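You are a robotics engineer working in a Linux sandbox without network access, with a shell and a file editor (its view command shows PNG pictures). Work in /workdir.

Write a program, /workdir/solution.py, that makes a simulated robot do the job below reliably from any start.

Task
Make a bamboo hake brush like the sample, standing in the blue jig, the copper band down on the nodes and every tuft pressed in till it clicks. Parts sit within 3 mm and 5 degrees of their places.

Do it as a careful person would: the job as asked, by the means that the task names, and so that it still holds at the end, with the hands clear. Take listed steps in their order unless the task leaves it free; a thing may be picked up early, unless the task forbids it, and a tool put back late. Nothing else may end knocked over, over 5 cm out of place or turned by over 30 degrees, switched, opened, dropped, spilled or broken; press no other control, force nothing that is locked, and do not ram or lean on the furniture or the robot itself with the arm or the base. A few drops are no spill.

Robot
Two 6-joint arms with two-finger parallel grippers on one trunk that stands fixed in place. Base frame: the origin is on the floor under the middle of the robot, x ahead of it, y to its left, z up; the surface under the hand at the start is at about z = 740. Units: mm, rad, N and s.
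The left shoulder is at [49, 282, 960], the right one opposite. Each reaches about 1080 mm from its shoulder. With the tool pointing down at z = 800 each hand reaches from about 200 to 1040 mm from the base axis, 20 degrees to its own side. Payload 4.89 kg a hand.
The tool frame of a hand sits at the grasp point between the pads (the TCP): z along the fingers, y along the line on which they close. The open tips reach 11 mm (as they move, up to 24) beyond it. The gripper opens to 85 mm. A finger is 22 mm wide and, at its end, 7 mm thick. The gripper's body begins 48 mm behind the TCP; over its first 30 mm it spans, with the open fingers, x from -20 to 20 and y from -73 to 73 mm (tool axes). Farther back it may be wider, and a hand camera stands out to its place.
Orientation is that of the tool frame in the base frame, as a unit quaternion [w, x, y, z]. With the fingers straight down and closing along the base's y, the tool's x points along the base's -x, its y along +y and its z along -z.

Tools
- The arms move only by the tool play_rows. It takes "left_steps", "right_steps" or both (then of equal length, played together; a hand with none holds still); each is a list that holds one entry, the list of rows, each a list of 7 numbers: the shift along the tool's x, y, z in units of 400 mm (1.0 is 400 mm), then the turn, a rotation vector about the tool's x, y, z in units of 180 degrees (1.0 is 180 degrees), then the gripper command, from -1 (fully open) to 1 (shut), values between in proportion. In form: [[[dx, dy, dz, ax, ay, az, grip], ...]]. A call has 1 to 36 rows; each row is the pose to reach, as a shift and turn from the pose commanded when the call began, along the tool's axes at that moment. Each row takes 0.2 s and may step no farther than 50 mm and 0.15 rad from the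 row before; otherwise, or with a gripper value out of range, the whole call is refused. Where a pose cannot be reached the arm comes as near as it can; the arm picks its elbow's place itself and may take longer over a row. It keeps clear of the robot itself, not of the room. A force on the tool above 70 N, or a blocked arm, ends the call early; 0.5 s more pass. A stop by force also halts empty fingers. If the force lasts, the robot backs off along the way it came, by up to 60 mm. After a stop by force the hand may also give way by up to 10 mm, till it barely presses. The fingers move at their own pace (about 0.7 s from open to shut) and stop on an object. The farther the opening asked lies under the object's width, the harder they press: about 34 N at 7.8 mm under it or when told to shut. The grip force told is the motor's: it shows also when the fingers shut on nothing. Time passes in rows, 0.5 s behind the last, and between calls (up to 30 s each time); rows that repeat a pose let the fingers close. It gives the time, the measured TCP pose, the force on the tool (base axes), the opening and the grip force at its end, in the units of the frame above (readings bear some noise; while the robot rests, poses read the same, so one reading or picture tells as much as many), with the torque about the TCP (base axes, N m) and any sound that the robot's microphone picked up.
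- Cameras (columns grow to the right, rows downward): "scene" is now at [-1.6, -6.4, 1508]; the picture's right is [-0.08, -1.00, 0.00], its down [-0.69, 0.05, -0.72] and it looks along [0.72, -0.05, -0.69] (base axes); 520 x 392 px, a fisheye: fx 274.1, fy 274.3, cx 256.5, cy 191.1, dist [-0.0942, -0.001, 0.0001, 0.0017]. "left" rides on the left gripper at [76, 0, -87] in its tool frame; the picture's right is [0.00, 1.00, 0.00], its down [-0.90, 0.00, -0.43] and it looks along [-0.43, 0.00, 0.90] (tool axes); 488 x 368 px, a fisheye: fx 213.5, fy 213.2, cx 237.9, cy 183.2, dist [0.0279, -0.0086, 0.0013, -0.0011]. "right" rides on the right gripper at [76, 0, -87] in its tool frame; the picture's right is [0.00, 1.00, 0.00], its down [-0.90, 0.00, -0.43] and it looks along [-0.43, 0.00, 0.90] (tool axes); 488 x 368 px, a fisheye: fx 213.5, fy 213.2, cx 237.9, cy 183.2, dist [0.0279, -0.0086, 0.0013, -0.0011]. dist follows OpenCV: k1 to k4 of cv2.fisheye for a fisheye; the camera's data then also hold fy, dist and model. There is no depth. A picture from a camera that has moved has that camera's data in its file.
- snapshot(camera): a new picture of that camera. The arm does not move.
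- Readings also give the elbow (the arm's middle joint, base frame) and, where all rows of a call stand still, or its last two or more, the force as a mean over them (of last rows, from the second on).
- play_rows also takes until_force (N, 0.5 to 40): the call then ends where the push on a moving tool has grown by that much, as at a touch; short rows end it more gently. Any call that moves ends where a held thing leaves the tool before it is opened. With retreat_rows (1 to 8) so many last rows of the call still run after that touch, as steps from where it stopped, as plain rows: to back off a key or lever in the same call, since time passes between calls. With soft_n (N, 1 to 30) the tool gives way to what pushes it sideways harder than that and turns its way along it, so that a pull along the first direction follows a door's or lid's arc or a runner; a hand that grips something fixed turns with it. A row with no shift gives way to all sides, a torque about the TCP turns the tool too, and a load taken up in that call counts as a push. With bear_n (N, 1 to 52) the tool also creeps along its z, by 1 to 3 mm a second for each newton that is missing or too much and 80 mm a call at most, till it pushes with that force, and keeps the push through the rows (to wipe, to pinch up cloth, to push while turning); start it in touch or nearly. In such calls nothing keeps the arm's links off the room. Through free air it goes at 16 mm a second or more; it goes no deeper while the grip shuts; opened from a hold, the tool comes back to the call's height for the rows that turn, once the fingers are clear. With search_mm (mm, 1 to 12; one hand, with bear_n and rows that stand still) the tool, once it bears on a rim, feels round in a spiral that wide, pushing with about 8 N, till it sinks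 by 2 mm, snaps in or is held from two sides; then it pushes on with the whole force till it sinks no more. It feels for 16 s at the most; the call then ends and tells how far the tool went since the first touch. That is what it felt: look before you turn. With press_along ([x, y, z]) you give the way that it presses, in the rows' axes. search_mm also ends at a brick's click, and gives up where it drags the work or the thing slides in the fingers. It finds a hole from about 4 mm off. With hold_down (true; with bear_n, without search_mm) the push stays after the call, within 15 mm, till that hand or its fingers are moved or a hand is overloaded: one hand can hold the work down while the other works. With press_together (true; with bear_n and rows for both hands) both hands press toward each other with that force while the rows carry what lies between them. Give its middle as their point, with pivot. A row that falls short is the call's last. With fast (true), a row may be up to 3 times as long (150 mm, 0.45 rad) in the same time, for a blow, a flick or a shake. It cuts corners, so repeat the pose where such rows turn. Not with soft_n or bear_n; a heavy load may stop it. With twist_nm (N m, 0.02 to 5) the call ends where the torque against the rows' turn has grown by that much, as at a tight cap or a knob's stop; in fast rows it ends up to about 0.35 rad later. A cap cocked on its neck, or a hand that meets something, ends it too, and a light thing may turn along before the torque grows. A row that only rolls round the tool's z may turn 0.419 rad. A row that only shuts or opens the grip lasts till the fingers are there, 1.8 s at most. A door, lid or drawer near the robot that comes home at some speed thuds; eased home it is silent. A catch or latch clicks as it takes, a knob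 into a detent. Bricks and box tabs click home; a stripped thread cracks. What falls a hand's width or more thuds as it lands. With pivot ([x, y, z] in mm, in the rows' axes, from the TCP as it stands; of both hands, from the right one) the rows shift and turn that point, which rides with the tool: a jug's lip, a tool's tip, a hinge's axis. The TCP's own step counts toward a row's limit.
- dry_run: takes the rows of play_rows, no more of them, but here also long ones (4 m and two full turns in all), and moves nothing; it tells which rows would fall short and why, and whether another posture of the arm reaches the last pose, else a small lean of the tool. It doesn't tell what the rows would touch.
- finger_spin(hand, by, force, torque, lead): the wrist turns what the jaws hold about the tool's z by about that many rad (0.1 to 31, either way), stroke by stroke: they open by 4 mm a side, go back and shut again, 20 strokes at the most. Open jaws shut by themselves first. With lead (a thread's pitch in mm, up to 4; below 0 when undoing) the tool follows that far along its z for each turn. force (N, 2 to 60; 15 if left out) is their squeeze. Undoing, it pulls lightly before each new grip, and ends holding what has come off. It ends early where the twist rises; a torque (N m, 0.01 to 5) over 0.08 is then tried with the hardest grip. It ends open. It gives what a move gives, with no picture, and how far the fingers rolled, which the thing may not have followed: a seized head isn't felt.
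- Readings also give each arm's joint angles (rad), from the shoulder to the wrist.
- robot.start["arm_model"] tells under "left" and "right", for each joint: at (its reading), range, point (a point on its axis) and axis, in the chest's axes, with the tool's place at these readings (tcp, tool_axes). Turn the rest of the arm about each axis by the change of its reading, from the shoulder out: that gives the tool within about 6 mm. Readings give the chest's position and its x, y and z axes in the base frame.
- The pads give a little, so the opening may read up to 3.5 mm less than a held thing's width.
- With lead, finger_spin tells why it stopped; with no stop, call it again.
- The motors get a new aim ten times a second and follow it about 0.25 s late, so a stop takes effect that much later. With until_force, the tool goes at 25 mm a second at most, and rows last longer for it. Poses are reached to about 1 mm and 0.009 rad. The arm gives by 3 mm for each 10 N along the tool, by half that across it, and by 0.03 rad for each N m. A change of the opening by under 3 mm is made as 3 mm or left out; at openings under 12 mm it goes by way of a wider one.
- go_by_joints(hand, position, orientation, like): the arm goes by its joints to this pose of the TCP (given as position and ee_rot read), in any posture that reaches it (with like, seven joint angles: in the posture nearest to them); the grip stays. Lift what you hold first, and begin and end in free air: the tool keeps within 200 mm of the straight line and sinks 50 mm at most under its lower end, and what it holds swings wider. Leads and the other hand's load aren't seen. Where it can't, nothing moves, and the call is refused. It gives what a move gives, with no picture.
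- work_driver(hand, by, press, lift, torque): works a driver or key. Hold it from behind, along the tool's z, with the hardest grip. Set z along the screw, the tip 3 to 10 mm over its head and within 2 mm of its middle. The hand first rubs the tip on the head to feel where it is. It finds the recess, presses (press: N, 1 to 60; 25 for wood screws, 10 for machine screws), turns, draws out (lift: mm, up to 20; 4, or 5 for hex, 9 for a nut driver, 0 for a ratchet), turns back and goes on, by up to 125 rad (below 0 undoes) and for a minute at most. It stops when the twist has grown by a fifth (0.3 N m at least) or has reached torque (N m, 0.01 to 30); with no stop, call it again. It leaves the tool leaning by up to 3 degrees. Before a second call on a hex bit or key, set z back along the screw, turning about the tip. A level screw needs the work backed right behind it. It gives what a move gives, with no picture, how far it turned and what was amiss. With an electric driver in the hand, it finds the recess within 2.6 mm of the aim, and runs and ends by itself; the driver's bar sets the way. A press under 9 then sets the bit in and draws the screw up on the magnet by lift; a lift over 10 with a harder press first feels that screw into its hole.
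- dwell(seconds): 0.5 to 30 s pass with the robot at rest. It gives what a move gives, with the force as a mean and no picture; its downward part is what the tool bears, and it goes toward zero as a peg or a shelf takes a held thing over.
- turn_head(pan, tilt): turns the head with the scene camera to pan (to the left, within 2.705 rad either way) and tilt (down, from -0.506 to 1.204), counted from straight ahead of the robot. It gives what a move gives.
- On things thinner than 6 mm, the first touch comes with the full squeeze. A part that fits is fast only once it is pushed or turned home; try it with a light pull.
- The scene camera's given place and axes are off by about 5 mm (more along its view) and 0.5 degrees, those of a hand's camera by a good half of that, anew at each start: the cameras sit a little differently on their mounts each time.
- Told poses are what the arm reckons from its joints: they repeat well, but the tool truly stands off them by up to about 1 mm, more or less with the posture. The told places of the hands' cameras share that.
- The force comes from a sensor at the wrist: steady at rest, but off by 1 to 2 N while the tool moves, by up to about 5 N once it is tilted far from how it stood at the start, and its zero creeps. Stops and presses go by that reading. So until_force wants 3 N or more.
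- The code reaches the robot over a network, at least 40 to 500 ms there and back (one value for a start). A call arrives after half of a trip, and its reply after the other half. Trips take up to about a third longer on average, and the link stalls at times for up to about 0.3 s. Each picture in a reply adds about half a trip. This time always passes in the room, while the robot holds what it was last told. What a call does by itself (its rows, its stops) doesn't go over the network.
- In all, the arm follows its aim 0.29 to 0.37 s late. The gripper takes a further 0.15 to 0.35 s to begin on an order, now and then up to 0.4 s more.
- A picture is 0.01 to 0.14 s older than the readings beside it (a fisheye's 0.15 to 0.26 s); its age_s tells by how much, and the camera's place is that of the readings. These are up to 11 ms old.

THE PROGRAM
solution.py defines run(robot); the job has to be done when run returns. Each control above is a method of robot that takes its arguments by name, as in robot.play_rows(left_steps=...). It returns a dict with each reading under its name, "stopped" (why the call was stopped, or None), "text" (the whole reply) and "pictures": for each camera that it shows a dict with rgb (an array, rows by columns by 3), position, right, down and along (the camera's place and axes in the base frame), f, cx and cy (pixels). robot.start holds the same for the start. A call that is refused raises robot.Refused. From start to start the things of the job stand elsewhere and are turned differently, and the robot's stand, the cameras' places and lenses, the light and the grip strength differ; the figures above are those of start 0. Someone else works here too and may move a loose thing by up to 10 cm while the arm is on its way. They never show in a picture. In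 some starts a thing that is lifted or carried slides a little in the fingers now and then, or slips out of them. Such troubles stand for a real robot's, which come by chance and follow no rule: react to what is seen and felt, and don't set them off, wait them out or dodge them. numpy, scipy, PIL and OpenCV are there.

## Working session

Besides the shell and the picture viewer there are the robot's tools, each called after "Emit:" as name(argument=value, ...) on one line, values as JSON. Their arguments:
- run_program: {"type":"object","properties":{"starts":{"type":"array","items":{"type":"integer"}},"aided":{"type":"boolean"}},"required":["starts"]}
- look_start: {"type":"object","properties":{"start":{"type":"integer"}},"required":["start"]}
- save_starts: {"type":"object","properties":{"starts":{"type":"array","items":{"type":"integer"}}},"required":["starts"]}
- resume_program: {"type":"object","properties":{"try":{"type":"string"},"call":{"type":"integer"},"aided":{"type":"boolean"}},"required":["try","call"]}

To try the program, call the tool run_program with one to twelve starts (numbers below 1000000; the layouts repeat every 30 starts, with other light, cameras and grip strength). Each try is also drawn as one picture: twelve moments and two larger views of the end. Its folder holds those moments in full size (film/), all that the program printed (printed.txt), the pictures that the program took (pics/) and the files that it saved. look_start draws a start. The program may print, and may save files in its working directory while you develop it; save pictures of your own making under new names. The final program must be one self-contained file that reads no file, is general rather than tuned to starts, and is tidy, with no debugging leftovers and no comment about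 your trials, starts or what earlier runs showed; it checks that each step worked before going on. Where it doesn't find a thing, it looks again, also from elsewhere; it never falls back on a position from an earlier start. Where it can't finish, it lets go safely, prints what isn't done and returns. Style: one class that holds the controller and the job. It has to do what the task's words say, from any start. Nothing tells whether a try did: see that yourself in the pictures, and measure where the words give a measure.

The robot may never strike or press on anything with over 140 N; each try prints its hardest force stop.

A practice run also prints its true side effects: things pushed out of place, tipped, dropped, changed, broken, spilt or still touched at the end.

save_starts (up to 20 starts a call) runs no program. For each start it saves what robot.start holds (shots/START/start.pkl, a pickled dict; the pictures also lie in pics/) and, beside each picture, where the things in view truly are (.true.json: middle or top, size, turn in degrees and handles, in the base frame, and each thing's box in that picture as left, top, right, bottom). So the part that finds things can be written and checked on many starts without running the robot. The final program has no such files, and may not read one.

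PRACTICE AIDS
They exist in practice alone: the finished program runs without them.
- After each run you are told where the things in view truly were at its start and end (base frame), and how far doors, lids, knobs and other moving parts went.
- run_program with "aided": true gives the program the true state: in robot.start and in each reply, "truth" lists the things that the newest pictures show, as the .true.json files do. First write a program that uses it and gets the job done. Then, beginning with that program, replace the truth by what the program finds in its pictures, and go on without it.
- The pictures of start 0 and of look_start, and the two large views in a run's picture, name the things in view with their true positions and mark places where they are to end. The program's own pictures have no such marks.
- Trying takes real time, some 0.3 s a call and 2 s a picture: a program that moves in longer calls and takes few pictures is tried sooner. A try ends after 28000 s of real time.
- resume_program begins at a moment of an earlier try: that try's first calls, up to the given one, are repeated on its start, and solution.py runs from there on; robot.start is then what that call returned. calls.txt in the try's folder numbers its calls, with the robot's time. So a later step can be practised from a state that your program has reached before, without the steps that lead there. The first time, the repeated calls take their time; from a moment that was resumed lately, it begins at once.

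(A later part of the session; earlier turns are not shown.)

```bash
cd /workdir && cut -c1-210 runs/011_start1/printed.txt | head -190
```

```text
  22.7 #12 calibrated left mount [ 1.89 -1.14  6.54] [0.11 0.36 0.15] board [649.87  35.01 748.9 ] 0.015079721585614176  | est-true [-0.1  0.  -0.1] yaw -90.0 tilt 0
  58.7 #28 calibrated right mount [ 0.99 -1.12 -1.35] [0.14 0.23 0.14] board [649.94  34.94 748.3 ] -0.08386729068341678  | est-true [-0.1 -0.1 -0.7] yaw -90.0 tilt 0
  72.3 #33 stock True views [1, 5, 6, 7, 11, 12] cpu 3.0
         tuft [ -40.  -148.    31.5] z[0. 0. 1.] y90.0  | est-true [-0.3 -0.  -0.2] yaw -90.0 tilt 0
         tuft [ -40.  -342.    31.5] z[0. 0. 1.] y90.0  | est-true [-0.6 -2.  -0.2] yaw -90.0 tilt 0
         pipe [-39. 148.  64.] z[0. 0. 1.] y90.0  | est-true [ 1.2 -0.  -0.7] yaw -90.0 tilt 0
         pipe [-39. 196.  64.] z[0. 0. 1.] y90.0  | est-true [ 1.2 -0.  -0.7] yaw -90.0 tilt 0
         pipe [-39. 244.  64.] z[0. 0. 1.] y90.0  | est-true [ 1.3 -0.  -0.7] yaw -90.0 tilt 0
         pipe [-40. 292.  64.] z[0. 0. 1.] y90.0  | est-true [ 0.4 -0.  -0.7] yaw -90.0 tilt 0
         pipe [-40. 340.  64.] z[0. 0. 1.] y90.0  | est-true [ 0.4 -0.  -0.7] yaw -90.0 tilt 0
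         band [143.46 149.5    7.5 ] z[0. 0. 1.] y125.1  | est-true [ 0.6  0.2 -0.2] yaw -54.0 tilt 0
         bar [158.7   14.33  14.  ] z[0. 0. 1.] y-168.7  | est-true [ 0.7  0.  -0.7] yaw -170.0 tilt 0
         tuft [ -67.92 -337.35   24.5 ] z[0. 0. 1.] y90.0  | est-true [-0.5 -0.3 -0.2] yaw 180.0 tilt 0
         tuft [ -38.02 -409.08   24.5 ] z[0. 0. 1.] y90.0  | est-true [ 0.3 -2.1 -0.2] yaw -142.0 tilt 0
         tuft [ -73.83 -399.81   24.5 ] z[0. 0. 1.] y90.0  | est-true [ 0.5 -1.8 -0.2] yaw -109.0 tilt 0
  72.3 #33 CHOOSE bar [158.7   14.33  14.  ] z[0. 0. 1.] y-168.7 right head 11 pitch -0 open 40.0 final cpu 0.0
  78.8 #35   measure [13] moved [-0.03  0.25  0.  ] [158.68  14.58  14.  ] z[0. 0. 1.] y-169.6  | est-true [ 0.6  0.3 -0.7] yaw -170.0 tilt 0
  80.8 #37   measure [13, 14] moved [-0.06 -0.02  0.  ] [158.62  14.56  14.  ] z[0. 0. 1.] y-169.5  | est-true [ 0.6  0.3 -0.7] yaw -170.0 tilt 0
  85.6 #39   picked True w 24.1 22.4  | est-true [ 0.6  0.9 -0.5] yaw -169.0 tilt 0
  90.1 #41   held 15 px [0.5  0.61] shift [ 0.07 -0.21  0.07] turn [-0.    0.02 -0.  ] w 24.1  | est-true [ 0.1  1.3 -1.5] yaw -90.0 tilt 1
  93.5 #42     touch 4 True tool [-0.14  0.6   9.44] F [-0.4  0.1 -0.2]  | est-true [-0.1  1.6 -0.3] yaw -90.0 tilt 1
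  95.6 #43     touch 8 True tool [-0.34  1.4   4.64] F [-0.4  2.7  1.5]  | est-true [-0.3  1.5 -1.1] yaw -90.0 tilt 6
  98.9 #45   let go [-0.23  1.56 32.64] z[-0.  0.  1.] y-90.0  | est-true [-0.3  1.5 -1.1] yaw -90.0 tilt 7 real 171
 102.0 #47   remeasure 16 bar share 0.91 top [ 0.32  1.58 42.  ] moved [0.55 0.02 0.  ]  | est-true [ 0.3  1.5 -5.7] yaw -90.0 tilt 7
 102.0 #47 CHOOSE pipe [-39. 148.  64.] z[0. 0. 1.] y90.0 left head -90 pitch -0 open 28.8 final cpu 0.2
 110.8 #50   measure [17] moved [-1.06 -0.17  0.  ] [-40.06 147.83  64.  ] z[0. 0. 1.] y90.0  | est-true [-0.2 -0.2 -0.1] yaw -90.0 tilt 0
 112.9 #52   measure [17, 18] moved [ 0.07 -0.13  0.  ] [-39.99 147.7   64.  ] z[0. 0. 1.] y90.0  | est-true [-0.2 -0.3 -0.1] yaw -90.0 tilt 0
 118.3 #54   picked True w 12.9 22.6  | est-true [ 0.7 -0.4  0. ] yaw -90.0 tilt 0
 121.4 #56   held 19 px [0.45 1.49] shift [ 0.04 -0.17  0.01] turn [ 0.    0.02 -0.  ] w 12.9  | est-true [-0.4 -0.2  0.5] yaw -90.0 tilt 0
 125.0 #57     touch 4 True tool [ 0.73 -0.69 22.79] F [0.1 0.4 0.5]  | est-true [ 0.2 -0.3 -0.3] yaw -90.0 tilt 0
 126.6 #58     touch 8 True tool [ 0.83 -0.39 22.59] F [-0.8  0.2  1.4]  | est-true [0.2 0.1 0.5] yaw -90.0 tilt 0
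 129.1 #59     touch 4 True tool [-0.07  1.71 23.69] F [-0.1  0.1  0.9]  | est-true [ 0.5  0.2 -0.4] yaw -90.0 tilt 0
 133.3 #60     touch 4 True tool [ 0.03 -1.39 -0.01] F [-0.5  0.7  1.2]  | est-true [ 0.4  0.1 -0.1] yaw -90.0 tilt 0
 136.2 #62   let go [  0.57 -32.95  77.99] z[0.01 0.   1.  ] y90.0  | est-true [ 0.4  0.1 -0.1] yaw -90.0 tilt 0 real 243
 136.2 #62 CHOOSE pipe [-39. 196.  64.] z[0. 0. 1.] y90.0 left head -90 pitch -0 open 28.8 final cpu 0.2
 138.4 #64   measure [20] moved [-1.58  0.48  0.  ] [-40.58 196.48  64.  ] z[0. 0. 1.] y90.0  | est-true [-0.8  0.5 -0.1] yaw -90.0 tilt 0
 140.6 #66   measure [20, 21] moved [ 0.49 -0.66  0.  ] [-40.09 195.82  64.  ] z[0. 0. 1.] y90.0  | est-true [-0.3 -0.2 -0.1] yaw -90.0 tilt 0
 145.9 #68   picked True w 12.9 22.6  | est-true [ 0.4 -0.2 -0.1] yaw -90.0 tilt 0
 149.3 #70   held 22 px [0.37 1.02] shift [ 0.01 -0.14  0.01] turn [0.   0.01 0.  ] w 12.9  | est-true [ 0.2 -0.1 -0.2] yaw -90.0 tilt 0
 152.9 #71     touch 4 True tool [ 0.56 -0.52 22.19] F [-0.1  0.2  0.8]  | est-true [ 0.2 -0.5  0.1] yaw -90.0 tilt 0
 154.6 #72     touch 8 True tool [ 0.66 -0.32 22.19] F [-0.  -0.1  1.3]  | est-true [ 0.3 -0.4  0.1] yaw -90.0 tilt 0
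 157.0 #73     touch 4 True tool [-0.53  1.78 24.19] F [-0.3  0.5  0.9]  | est-true [-0.  -0.1  0.1] yaw -90.0 tilt 0
 161.2 #74     touch 4 True tool [-0.14 -1.72 -0.11] F [0.1 0.4 0.2]  | est-true [ 0.5 -0.7 -0.2] yaw -90.0 tilt 0
 164.1 #76   let go [  0.58 -16.73  77.89] z[0.01 0.   1.  ] y90.0  | est-true [ 0.5 -0.7 -0.2] yaw -90.0 tilt 0 real 304
 164.1 #76 CHOOSE pipe [-39. 244.  64.] z[0. 0. 1.] y90.0 left head -90 pitch -0 open 28.8 final cpu 0.1
 166.5 #78   measure [23] moved [-0.86 -0.36  0.  ] [-39.86 243.64  64.  ] z[0. 0. 1.] y90.0  | est-true [-0.1 -0.4 -0.1] yaw -90.0 tilt 0
 168.6 #80   measure [23, 24] moved [-0.19 -0.08  0.  ] [-40.06 243.56  64.  ] z[0. 0. 1.] y90.0  | est-true [-0.3 -0.4 -0.1] yaw -90.0 tilt 0
 173.8 #82   picked True w 12.9 22.3  | est-true [-0.3 -0.5 -0. ] yaw -90.0 tilt 0
 177.3 #84   held 25 px [0.48 0.45] shift [ 0.05 -0.11  0.01] turn [0.   0.02 0.  ] w 12.9  | est-true [ 0.4  0.  -0.5] yaw -90.0 tilt 0
 182.5 #85     touch 4 True tool [-0.51 -0.13  0.19] F [-0.2  0.4  1. ]  | est-true [0.3 0.5 0.1] yaw -90.0 tilt 1
 185.4 #87   let go [ 0.39  1.52 78.19] z[0. 0. 1.] y90.0  | est-true [0.3 0.5 0.1] yaw -90.0 tilt 0 real 348
 185.4 #87 CHOOSE pipe [-40. 292.  64.] z[0. 0. 1.] y90.0 left head -90 pitch -0 open 28.8 final cpu 0.1
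 187.7 #89   measure [26] moved [ 0.11 -0.55  0.  ] [-39.89 291.45  64.  ] z[0. 0. 1.] y90.0  | est-true [-0.1 -0.5 -0.1] yaw -90.0 tilt 0
 189.9 #91   measure [26, 27] moved [-0.35  0.09  0.  ] [-40.24 291.54  64.  ] z[0. 0. 1.] y90.0  | est-true [-0.4 -0.5 -0.1] yaw -90.0 tilt 0
 195.1 #93   picked True w 12.9 23.1  | est-true [ 0.3 -0.5  0. ] yaw -90.0 tilt 0
 198.6 #95   held 28 px [0.66 1.29] shift [ 0.02 -0.19 -0.01] turn [-0.    0.03  0.  ] w 12.9  | est-true [ 0.5 -0.7  0. ] yaw -90.0 tilt 0
 202.2 #96     touch 4 True tool [ 0.38 -0.92 22.41] F [ 0.4 -0.1  0. ]  | est-true [ 0.  -0.6  0.3] yaw -90.0 tilt 0
 203.7 #97     touch 8 True tool [ 0.78  0.18 21.51] F [-0.1  0.6 -0.3]  | est-true [0.2 0.7 0.4] yaw -90.0 tilt 1
 206.5 #98     touch 4 True tool [-0.02  0.88 21.81] F [ 0.   0.3 -0.2]  | est-true [ 0.5  0.3 -0.3] yaw -90.0 tilt 1
 210.4 #99     touch 8 True tool [-0.12  1.08  0.31] F [0.3 0.1 1.5]  | est-true [-0.5  0.4  0.2] yaw -90.0 tilt 2
 213.3 #101   let go [ 0.64 19.4  78.31] z[0.01 0.   1.  ] y90.0  | est-true [0.5 2.4 0.2] yaw -90.0 tilt 0 real 408
 213.3 #101 CHOOSE pipe [-40. 340.  64.] z[0. 0. 1.] y90.0 left head -90 pitch -0 open 28.8 final cpu 0.0
 215.8 #103   measure [29] moved [-0.09 -0.54  0.  ] [-40.09 339.46  64.  ] z[0. 0. 1.] y90.0  | est-true [-0.3 -0.5 -0.1] yaw -90.0 tilt 0
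 217.9 #105   measure [29, 30] moved [-0.15  0.02  0.  ] [-40.23 339.48  64.  ] z[0. 0. 1.] y90.0  | est-true [-0.5 -0.5 -0.1] yaw -90.0 tilt 0
 223.1 #107   picked True w 12.9 22.8  | est-true [ 0.4 -0.5 -0.1] yaw -90.0 tilt 0
 226.8 #109   held 31 px [0.59 0.98] shift [ 0.04 -0.21  0.02] turn [-0.    0.01  0.  ] w 12.9  | est-true [ 0.6 -1.2  0.1] yaw -90.0 tilt 0
 230.4 #110     touch 4 True tool [ 0.04 -0.2  22.28] F [-0.6  0.4 -0.1]  | est-true [ 0.5 -0.5  0.2] yaw -90.0 tilt 1
 234.2 #111     touch 8 True tool [ 0.14  0.1  -0.12] F [-0.9 -0.4  1.7]  | est-true [ 0.5 -0.3 -0.2] yaw -90.0 tilt 1
 237.1 #113   let go [ 0.68 34.71 77.88] z[ 0. -0.  1.] y89.9  | est-true [ 0.5  0.7 -0.2] yaw -90.0 tilt 0 real 456
 239.0 #115   remeasure 32 pipe share 0.72 top [  0.03 -32.07 138.  ] moved [-0.54  0.88 -0.  ]  | est-true [ 0.2 -0.5 -0.1] yaw -89.0 tilt 0
 239.0 #115   remeasure 32 pipe share 0.90 top [  0.01 -16.32 138.  ] moved [-0.57  0.42 -0.  ]  | est-true [ 0.2 -0.5 -0.1] yaw -90.0 tilt 0
 239.0 #115   remeasure 32 pipe share 0.91 top [  0.15   1.32 138.  ] moved [-0.24 -0.2  -0.  ]  | est-true [ 0.1  0.4 -0.1] yaw -89.0 tilt 0
 239.0 #115   remeasure 32 pipe share 0.85 top [ -0.16  17.71 137.99] moved [-0.8  -1.69 -0.01]  | est-true [ 0.1  1.6 -0.1] yaw -90.0 tilt 0
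 239.0 #115   remeasure 32 pipe share 0.51 top [ -0.16  33.94 138.  ] moved [-0.84 -0.77 -0.  ]  | est-true [ 0.1  0.3 -0.1] yaw -90.0 tilt 0
 239.0 #115 CHOOSE band [143.46 149.5    7.5 ] z[0. 0. 1.] y125.1 left head -55 pitch -0 open 39.0 final cpu 0.0
 242.8 #117   measure [33] moved [-0.57 -0.77  0.  ] [142.89 148.72   7.5 ] z[0. 0. 1.] y125.6  | est-true [-0.3 -0.2  0.4] yaw -54.0 tilt 0
 246.6 #119   measure [33, 34] moved [0.18 0.08 0.  ] [143.07 148.8    7.5 ] z[0. 0. 1.] y125.4  | est-true [-0.1 -0.2  0.4] yaw -54.0 tilt 0
 251.2 #121   picked True w 22.8 22.7  | est-true [ 0.3  0.1 -0.5] yaw -55.0 tilt 0
 254.8 #123   held 35 px [1.01 1.42] shift [-0.08 -0.15 -0.03] turn [-0. -0.  0.] w 22.8  | est-true [ 0.6  0.1 -0.3] yaw -90.0 tilt 0
 260.9 #124     touch 4 True tool [ 0.58 -0.51  0.43] F [-0.8  0.8  1. ]  | est-true [ 0.8 -0.4 -0.2] yaw -90.0 tilt 0
 263.8 #126   let go [ 0.92  0.56 96.93] z[0.01 0.   1.  ] y89.8  | est-true [ 0.8 -0.4 -0.2] yaw -90.0 tilt 0 real 509
 263.8 #126 CHOOSE tuft [ -40.  -148.    31.5] z[0. 0. 1.] y90.0 right head 90 pitch -0 open 29.5 final cpu 0.2
 272.8 #129   measure [36] moved [0.27 0.06 0.  ] [ -39.73 -147.94   31.5 ] z[0. 0. 1.] y90.0  | est-true [-0.   0.1 -0.2] yaw -90.0 tilt 0
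 274.9 #131   measure [36, 37] moved [0.22 0.34 0.  ] [ -39.51 -147.6    31.5 ] z[0. 0. 1.] y90.0  | est-true [ 0.2  0.4 -0.2] yaw -90.0 tilt 0
 279.9 #133   picked True w 13.6 22.7  | est-true [ 0.   0.4 -1.2] yaw -90.0 tilt 1
 283.6 #135   held 38 px [1.   0.68] shift [-0.06 -0.22 -0.02] turn [ 0.   -0.14 -0.  ] w 13.6  | est-true [-0.2  0.6 -0.5] yaw -90.0 tilt 1
 283.6 #135   remeasure 38 pipe share 0.43 top [  0.49  34.93 138.  ] moved [0.65 0.99 0.  ]  | est-true [ 0.6  0.8 -0.7] yaw -90.0 tilt 0
 288.2 #136     touch 4 True tool [0.24 0.39 1.02] F [-0.2 -0.1  1.8]  | est-true [-0.3  0.1 -1.2] yaw -90.0 tilt 1
 288.2 #137     !!SLID tuft [ 0.99  0.46 -1.9 ] tilt 1 w 13.6 22.6 touch
 288.2 #137     ['heard: snap']
 291.1 #137     touch 15.2 True tool [ 0.54  0.29 -2.88] F [-0.4 -0.1  2.8]  | est-true [ 0.2  1.1 -3.1] yaw -90.0 tilt 1
 294.0 #139   let go [  1.17  35.16 150.62] z[-0.01 -0.01  1.  ] y90.1  | est-true [ 1.2  1.1 -4.1] yaw -90.0 tilt 0 real 572
 294.0 #139 CHOOSE tuft [ -40.  -342.    31.5] z[0. 0. 1.] y90.0 right head 135 pitch -0 open 29.5 final cpu 0.2
 298.6 #141   measure [39] moved [0.47 2.26 0.  ] [ -39.53 -339.74   31.5 ] z[0. 0. 1.] y90.0  | est-true [-0.1  0.3 -0.2] yaw -90.0 tilt 0
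 300.8 #143   measure [39, 40] moved [0.01 0.21 0.  ] [ -39.52 -339.52   31.5 ] z[0. 0. 1.] y90.0  | est-true [-0.1  0.5 -0.2] yaw -90.0 tilt 0
 305.9 #145   picked True w 13.9 22.8  | est-true [-0.   0.5 -1.1] yaw -90.0 tilt 1
 310.2 #147   held 41 px [1.85 0.82] shift [-0.01 -0.13  0.03] turn [ 0.   -0.15 -0.  ] w 13.9  | est-true [ 0.1  0.4 -0.9] yaw -135.0 tilt 1
 310.2 #147   remeasure 41 pipe share 0.56 top [  0.12  17.83 137.99] moved [0.28 0.13 0.  ]  | est-true [ 0.3  1.6 -0.7] yaw -90.0 tilt 0
 315.1 #148     touch 4 True tool [0.4  0.14 0.86] F [0.  0.  1.8]  | est-true [-0.4  0.7 -1.3] yaw -135.0 tilt 1
 315.1 #149     !!SLID tuft [ -0.84   0.13 -10.29] tilt 1 w 13.6 22.9 touch
 318.3 #149     touch 15.2 False tool [  0.4    0.34 -10.44] F [-0.3  0.1 13.3]  | est-true [ -0.3  -0.1 -11.6] yaw -135.0 tilt 1
 318.3 #150     !!SLID tuft [ 0.43  0.14 -9.81] tilt 1 w 13.6 23.0 touch
 318.3 #150     ['heard: snap']
 321.4 #150     touch 13.0 True tool [  0.6   -0.16 -20.24] F [-0.2  0.7  0.2]  | est-true [ -0.2   0.4 -21.4] yaw -135.0 tilt 1
 324.3 #152   let go [  0.83  17.51 133.26] z[ 0.   -0.01  1.  ] y45.1  | est-true [  0.8   0.4 -21.4] yaw -135.0 tilt 1 real 641
 324.3 #152 CHOOSE tuft [ -67.92 -337.35   24.5 ] z[0. 0. 1.] y90.0 right head 90 pitch -0 open 29.5 final cpu 0.1
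 328.9 #154   measure [42] moved [0.86 1.12 0.  ] [ -67.06 -336.22   24.5 ] z[0. 0. 1.] y90.0  | est-true [ 0.4  0.8 -0.2] yaw 180.0 tilt 0
 331.1 #156   measure [42, 43] moved [-0.16 -0.15  0.  ] [ -67.22 -336.37   24.5 ] z[0. 0. 1.] y90.0  | est-true [ 0.2  0.7 -0.2] yaw 180.0 tilt 0
 336.1 #158   picked True w 14.3 23.2  | est-true [-0.1  0.7 -1.1] yaw 180.0 tilt 2
 340.6 #160   held 44 px [2.03 0.83] shift [ 0.58  0.04 -0.04] turn [-0.    2.75 -0.  ] w 14.3  | est-true [-0.2  0.7 -0.5] yaw 180.0 tilt 1
 343.5 #162   held 45 px [1.52 0.25] shift [0.08 0.01 0.06] turn [-0.    0.02 -0.  ] w 14.3  | est-true [-0.1 -0.1 -0.3] yaw 180.0 tilt 3
 343.5 #162   remeasure 45 pipe share 0.44 top [  0.48   0.66 138.  ] moved [ 0.33 -0.66 -0.  ]  | est-true [ 0.4  2.  -0.7] yaw -89.0 tilt 0
 347.1 #163     touch 4 True tool [0.63 0.03 8.78] F [-0.4 -0.3  1.6]  | est-true [ 0.  -0.4 -0.4] yaw 180.0 tilt 3
 350.5 #164     touch 4 True tool [ 0.03 -1.47  1.28] F [-0.2 -0.8  1. ]  | est-true [-0.6  0.1 -0.9] yaw 180.0 tilt 3
 350.5 #165     !!SLID tuft [ 0.42  0.43 -2.12] tilt 0 w 13.6 22.6 touch
 350.5 #165     ['heard: snap']
 353.4 #165     touch 16.0 True tool [ 0.43 -0.97 -2.82] F [0.1 0.  2.3]  | est-true [-0.1  0.6 -3. ] yaw 179.0 tilt 0
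 356.3 #167   let go [  0.95  -0.34 150.69] z[-0. -0.  1.] y90.2  | est-true [ 0.9  0.6 -4. ] yaw 179.0 tilt 0 real 706
 356.3 #167 CHOOSE tuft [ -73.83 -399.81   24.5 ] z[0. 0. 1.] y90.0 right head 120 pitch -0 open 29.5 final cpu 0.1
 360.9 #169   measure [46] moved [-0.73  2.38  0.  ] [ -74.55 -397.42   24.5 ] z[0. 0. 1.] y90.0  | est-true [-0.2  0.6 -0.2] yaw -109.0 tilt 0
 363.0 #171   measure [46, 47] moved [ 0.43 -0.1   0.  ] [ -74.13 -397.52   24.5 ] z[0. 0. 1.] y90.0  | est-true [ 0.2  0.5 -0.2] yaw -109.0 tilt 0
 368.3 #173   picked True w 13.9 22.6  | est-true [ 0.2  0.6 -1.2] yaw -109.0 tilt 1
 373.0 #175   held 48 px [ 5.58 10.72] shift [ 2.15  0.2  -5.36] turn [ 0.   13.73  0.  ] w 13.9  | est-true [ 0.1 -1.3  4.4] yaw -139.0 tilt 1
 375.9 #177   held 49 px [6.51 0.5 ] shift [ 1.56 -0.18  0.68] turn [-0.    9.37 -0.  ] w 13.9  | est-true [ 0.2 -4.3  3.2] yaw -139.0 tilt 14
 379.0 #179   held 50 px [3.86 1.11] shift [ 1.3  -0.11 -0.84] turn [0.   6.94 0.  ] w 13.9  | est-true [-0.6 -5.8  2.5] yaw -141.0 tilt 23
 379.0 #179   remeasure 50 pipe share 0.40 top [  0.46 -16.11 138.  ] moved [0.45 0.2  0.  ]  | est-true [ 0.4  0.5 -0.7] yaw -89.0 tilt 0
 382.9 #180     touch 4 True tool [ 0.15 -0.72  7.01] F [-0.9 -0.   0.3]  | est-true [-0.4 -5.9  2.6] yaw -141.0 tilt 23
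 386.8 #181     touch 4 True tool [ 0.35 -1.12 -2.39] F [-0.5  0.4  0.7]  | est-true [-0.2 -6.3  2.2] yaw -141.0 tilt 23
 389.2 #182     touch 16.3 True tool [ 0.85 -0.92 -2.69] F [-0.7  0.6  1.6]  | est-true [-0.6 -6.   2. ] yaw -140.0 tilt 23
 392.2 #183     touch 23.4 True tool [ 1.35 -0.52 -3.09] F [-0.4  0.2  4.2]  | est-true [-0.1 -5.5  2.6] yaw -140.0 tilt 23
 396.5 #184     touch 4 True tool [-0.86  0.48 -2.39] F [-0.1  0.4  0.7]  | est-true [-0.3 -5.8  2.2] yaw -140.0 tilt 22
 398.8 #185     touch 16.3 True tool [-0.86  0.88 -2.59] F [-0.1 -0.1  2.5]  | est-true [-0.3 -6.3  2. ] yaw -139.0 tilt 22
 401.5 #186     touch 22.5 True tool [-1.06  0.48 -2.89] F [-0.1  0.7  1.8]  | est-true [ 0.5 -5.6  2.8] yaw -139.0 tilt 22
 405.8 #187     touch 4 True tool [-1.15  0.38 -2.59] F [-0.1  0.6  0.9]  | est-true [ 0.4 -5.8  2. ] yaw -139.0 tilt 22
 408.0 #188     touch 16.1 True tool [-0.86  0.68 -2.79] F [ 0.  -0.3  3.3]  | est-true [-0.3 -5.5  2.8] yaw -139.0 tilt 22
 410.7 #189     touch 21.7 True tool [-0.66  0.48 -2.89] F [-0.4  0.2  2.6]  | est-true [-0.  -5.6  2.8] yaw -139.0 tilt 22
 415.0 #190     touch 4 True tool [ 0.64  0.58 -2.19] F [-0.3  0.4  0.7]  | est-true [ 0.1 -5.7  2.4] yaw -139.0 tilt 21
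 418.6 #191     touch 16.3 True tool [  1.24   0.88 -11.09] F [-0.4  0.3  2.4]  | est-true [-0.  -5.2  2.6] yaw -139.0 tilt 22
 421.4 #192     touch 22.6 True tool [  1.34   1.28 -11.69] F [-0.2  0.2  3.4]  | est-true [-0.  -5.9  1.9] yaw -139.0 tilt 21
 425.0 #193     touch 4 True tool [-0.55 -2.62  4.51] F [-0.4  1.2  0.3]  | est-true [ 0.1 -5.8  2.1] yaw -138.0 tilt 21
 425.0 #194     !!SLID tuft [ -4.05   0.21 -11.12] tilt 28 w 13.6 23.1 touch
 428.3 #194     touch 16.7 False tool [-0.25 -3.92 -7.29] F [-0.1 -1.8 12.8]  | est-true [ 0.3 -5.1 -9.7] yaw -139.0 tilt 28
 428.3 #195     !!SLID tuft [-0.98 -0.07 -3.13] tilt 31 w 13.6 23.1 touch
 430.8 #195     touch 13.0 True tool [ -0.35  -3.62 -10.59] F [ 0.  -0.5  1.7]  | est-true [  0.3  -4.7 -12.9] yaw -140.0 tilt 31
 435.5 #196     touch 4 True tool [-0.06  2.88 -2.29] F [-0.3  0.2  1.4]  | est-true [ -0.5  -4.3 -12.7] yaw -140.0 tilt 30
 438.0 #197     touch 15.6 True tool [ 0.14  3.18 -2.79] F [-0.4  0.2  2.6]  | est-true [ -0.3  -4.9 -13.1] yaw -140.0 tilt 31
 440.9 #198     touch 22.4 True tool [ 0.24  3.78 -3.19] F [-0.1 -0.5  3.9]  | est-true [ -0.   -4.2 -12.5] yaw -140.0 tilt 31
 446.0 #199     touch 4 False tool [-1.65 -1.82 -8.69] F [-0.3  0.6  3.5]  | est-true [ -0.1  -5.  -13.1] yaw -140.0 tilt 30
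 448.1 #200     touch 13.5 True tool [-1.65 -1.52 -8.69] F [-0.2  0.6  1.6]  | est-true [ -0.   -4.6 -13. ] yaw -140.0 tilt 31
 451.1 #201     touch 23.4 True tool [-0.95 -2.02 -8.99] F [-0.4  0.4  2.5]  | est-true [ -0.3  -5.3 -13.4] yaw -140.0 tilt 30
 455.7 #202     touch 4 True tool [ 1.04  1.48 -2.69] F [-0.4  0.2  1.4]  | est-true [ -0.5  -4.7 -13.1] yaw -140.0 tilt 30
 458.1 #203     touch 15.6 True tool [ 0.94  2.38 -2.99] F [-0.6 -0.1  3.1]  | est-true [ -0.4  -4.7 -13.3] yaw -140.0 tilt 31
 461.0 #204     touch 21.9 True tool [ 1.14  2.08 -3.29] F [-0.7 -0.1  4.3]  | est-true [ -0.2  -4.9 -12.6] yaw -140.0 tilt 31
 466.0 #205     touch 4 False tool [ 0.95 -1.32 -8.99] F [-0.2  0.2  2. ]  | est-true [ -0.6  -4.5 -13.4] yaw -140.0 tilt 30
 468.2 #206     touch 15.0 True tool [ 1.35 -1.62 -9.19] F [-0.5  0.1  2. ]  | est-true [  0.   -4.8 -12.6] yaw -140.0 tilt 30
 471.0 #207     touch 23.0 True tool [ 1.45 -1.32 -9.39] F [-0.2 -0.1  2.5]  | est-true [  0.1  -4.5 -12.8] yaw -140.0 tilt 30
 475.7 #208     touch 4 True tool [-1.56  1.08 -2.59] F [0.1 0.2 0.9]  | est-true [ -0.1  -5.1 -13. ] yaw -140.0 tilt 31
 478.1 #209     touch 16.1 True tool [-0.96  1.48 -2.89] F [-0.4  0.4  2.4]  | est-true [ -0.4  -4.6 -13.2] yaw -140.0 tilt 31
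 481.0 #210     touch 22.6 True tool [-1.36  1.88 -3.39] F [-0.   0.2  4.2]  | est-true [  0.4  -4.1 -12.7] yaw -140.0 tilt 31
 486.1 #211     touch 4 False tool [ -0.95  -4.12 -10.19] F [-0.5  0.8  1.6]  | est-true [ -0.5  -4.4 -13.6] yaw -140.0 tilt 30
 488.5 #212     touch 15.4 True tool [ -0.25  -3.62 -10.99] F [-0.1  0.4  0.5]  | est-true [ -0.5  -4.8 -13.3] yaw -140.0 tilt 30
 491.5 #213     touch 24.5 True tool [ -0.45  -4.32 -12.19] F [-0.1  0.9  0.8]  | est-true [  0.1  -4.5 -14.6] yaw -141.0 tilt 33
Trouble: the tuft does not go in.
 496.0 #215   held 51 px [0.74 2.21] shift [-0.2   0.02 -1.38] turn [-0.    1.22  0.  ] w 13.6  | est-true [  2.1  -2.9 -13.5] yaw -98.0 tilt 40
 499.9 #216     touch 3 False tool [-96.53 -73.68  37.4 ] F [-0.4  1.3  0. ]  | est-true [  2.2  -2.5 -13.3] yaw -98.0 tilt 40
 502.8 #218   let go [-100.59  -69.57   19.36] z[-0.01  0.01  1.  ] y105.1  | est-true [-8.8  7.5 11.7] yaw -132.0 tilt 88 real 1170
 502.8 #218 CHOOSE tuft [-100.59  -69.57   24.5 ] z[-0.  0.  1.] y105.0 right head 90 pitch -0 open 29.5 final cpu 0.1
 507.2 #220   measure [52] moved [ 12.33 -11.58   0.  ] [-88.26 -81.15  24.5 ] z[-0.  0.  1.] y105.0  | est-true [ 3.6 -4.1 16.8] yaw -132.0 tilt 88
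 509.3 #222   measure [52, 53] moved [0. 0. 0.] [-88.26 -81.15  24.5 ] z[-0.  0.  1.] y105.0  | est-true [ 3.6 -4.1 16.8] yaw -132.0 tilt 88
Trouble: the tuft is not where it was.
 516.0 #226 stock True views [54, 55] cpu 0.0
         tuft [ -38.02 -409.08   24.5 ] z[0. 0. 1.] y90.0  | est-true [ 0.3 -2.1 -0.2] yaw -142.0 tilt 0
         tuft [-91.26 -85.15  24.5 ] z[-0.  0.  1.] y105.0  | est-true [ 0.5 -8.1 16.8] yaw -132.0 tilt 88
 516.0 #226 CHOOSE tuft [-91.26 -85.15  24.5 ] z[-0.  0.  1.] y105.0 right head 90 pitch -0 open 29.5 final cpu 0.1
 520.8 #228   measure [56] moved [5.08 0.54 0.  ] [-86.18 -84.6   24.5 ] z[-0.  0.  1.] y105.0  | est-true [ 5.6 -7.5 16.8] yaw -132.0 tilt 88
 524.4 #230   measure [56, 57] moved [0. 0. 0.] [-86.18 -84.6   24.5 ] z[-0.  0.  1.] y105.0  | est-true [ 5.6 -7.5 16.8] yaw -132.0 tilt 88
Trouble: the tuft is not where it was.
 531.0 #234 stock True views [58, 59] cpu 0.0
         tuft [ -38.02 -409.08   24.5 ] z[0. 0. 1.] y90.0  | est-true [ 0.3 -2.1 -0.2] yaw -142.0 tilt 0
         tuft [-91.18 -84.6   24.5 ] z[-0.  0.  1.] y105.0  | est-true [ 0.6 -7.5 16.8] yaw -132.0 tilt 88
 531.0 #234 CHOOSE tuft [-91.18 -84.6   24.5 ] z[-0.  0.  1.] y105.0 right head 90 pitch -0 open 29.5 final cpu 0.1
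 535.9 #236   measure [60] moved [4.54 0.59 0.  ] [-86.64 -84.01  24.5 ] z[-0.  0.  1.] y105.0  | est-true [ 5.2 -6.9 16.8] yaw -132.0 tilt 88
 538.0 #238   measure [60, 61] moved [0. 0. 0.] [-86.64 -84.01  24.5 ] z[-0.  0.  1.] y105.0  | est-true [ 5.2 -6.9 16.8] yaw -132.0 tilt 88
Trouble: the tuft is not where it was.
 544.6 #242 stock True views [62, 63] cpu 0.0
         tuft [ -38.02 -409.08   24.5 ] z[0. 0. 1.] y90.0  | est-true [ 0.3 -2.1 -0.2] yaw -142.0 tilt 0
         tuft [-91.64 -85.01  24.5 ] z[-0.  0.  1.] y105.0  | est-true [ 0.2 -7.9 16.8] yaw -132.0 tilt 88
 544.6 #242 CHOOSE tuft [-91.64 -85.01  24.5 ] z[-0.  0.  1.] y105.0 right head 90 pitch -0 open 29.5 final cpu 0.1
 549.5 #244   measure [64] moved [4.01 2.02 0.  ] [-87.63 -82.99  24.5 ] z[-0.  0.  1.] y105.0  | est-true [ 4.2 -5.9 16.8] yaw -132.0 tilt 88
 551.6 #246   measure [64, 65] moved [0. 0. 0.] [-87.63 -82.99  24.5 ] z[-0.  0.  1.] y105.0  | est-true [ 4.2 -5.9 16.8] yaw -132.0 tilt 88
```

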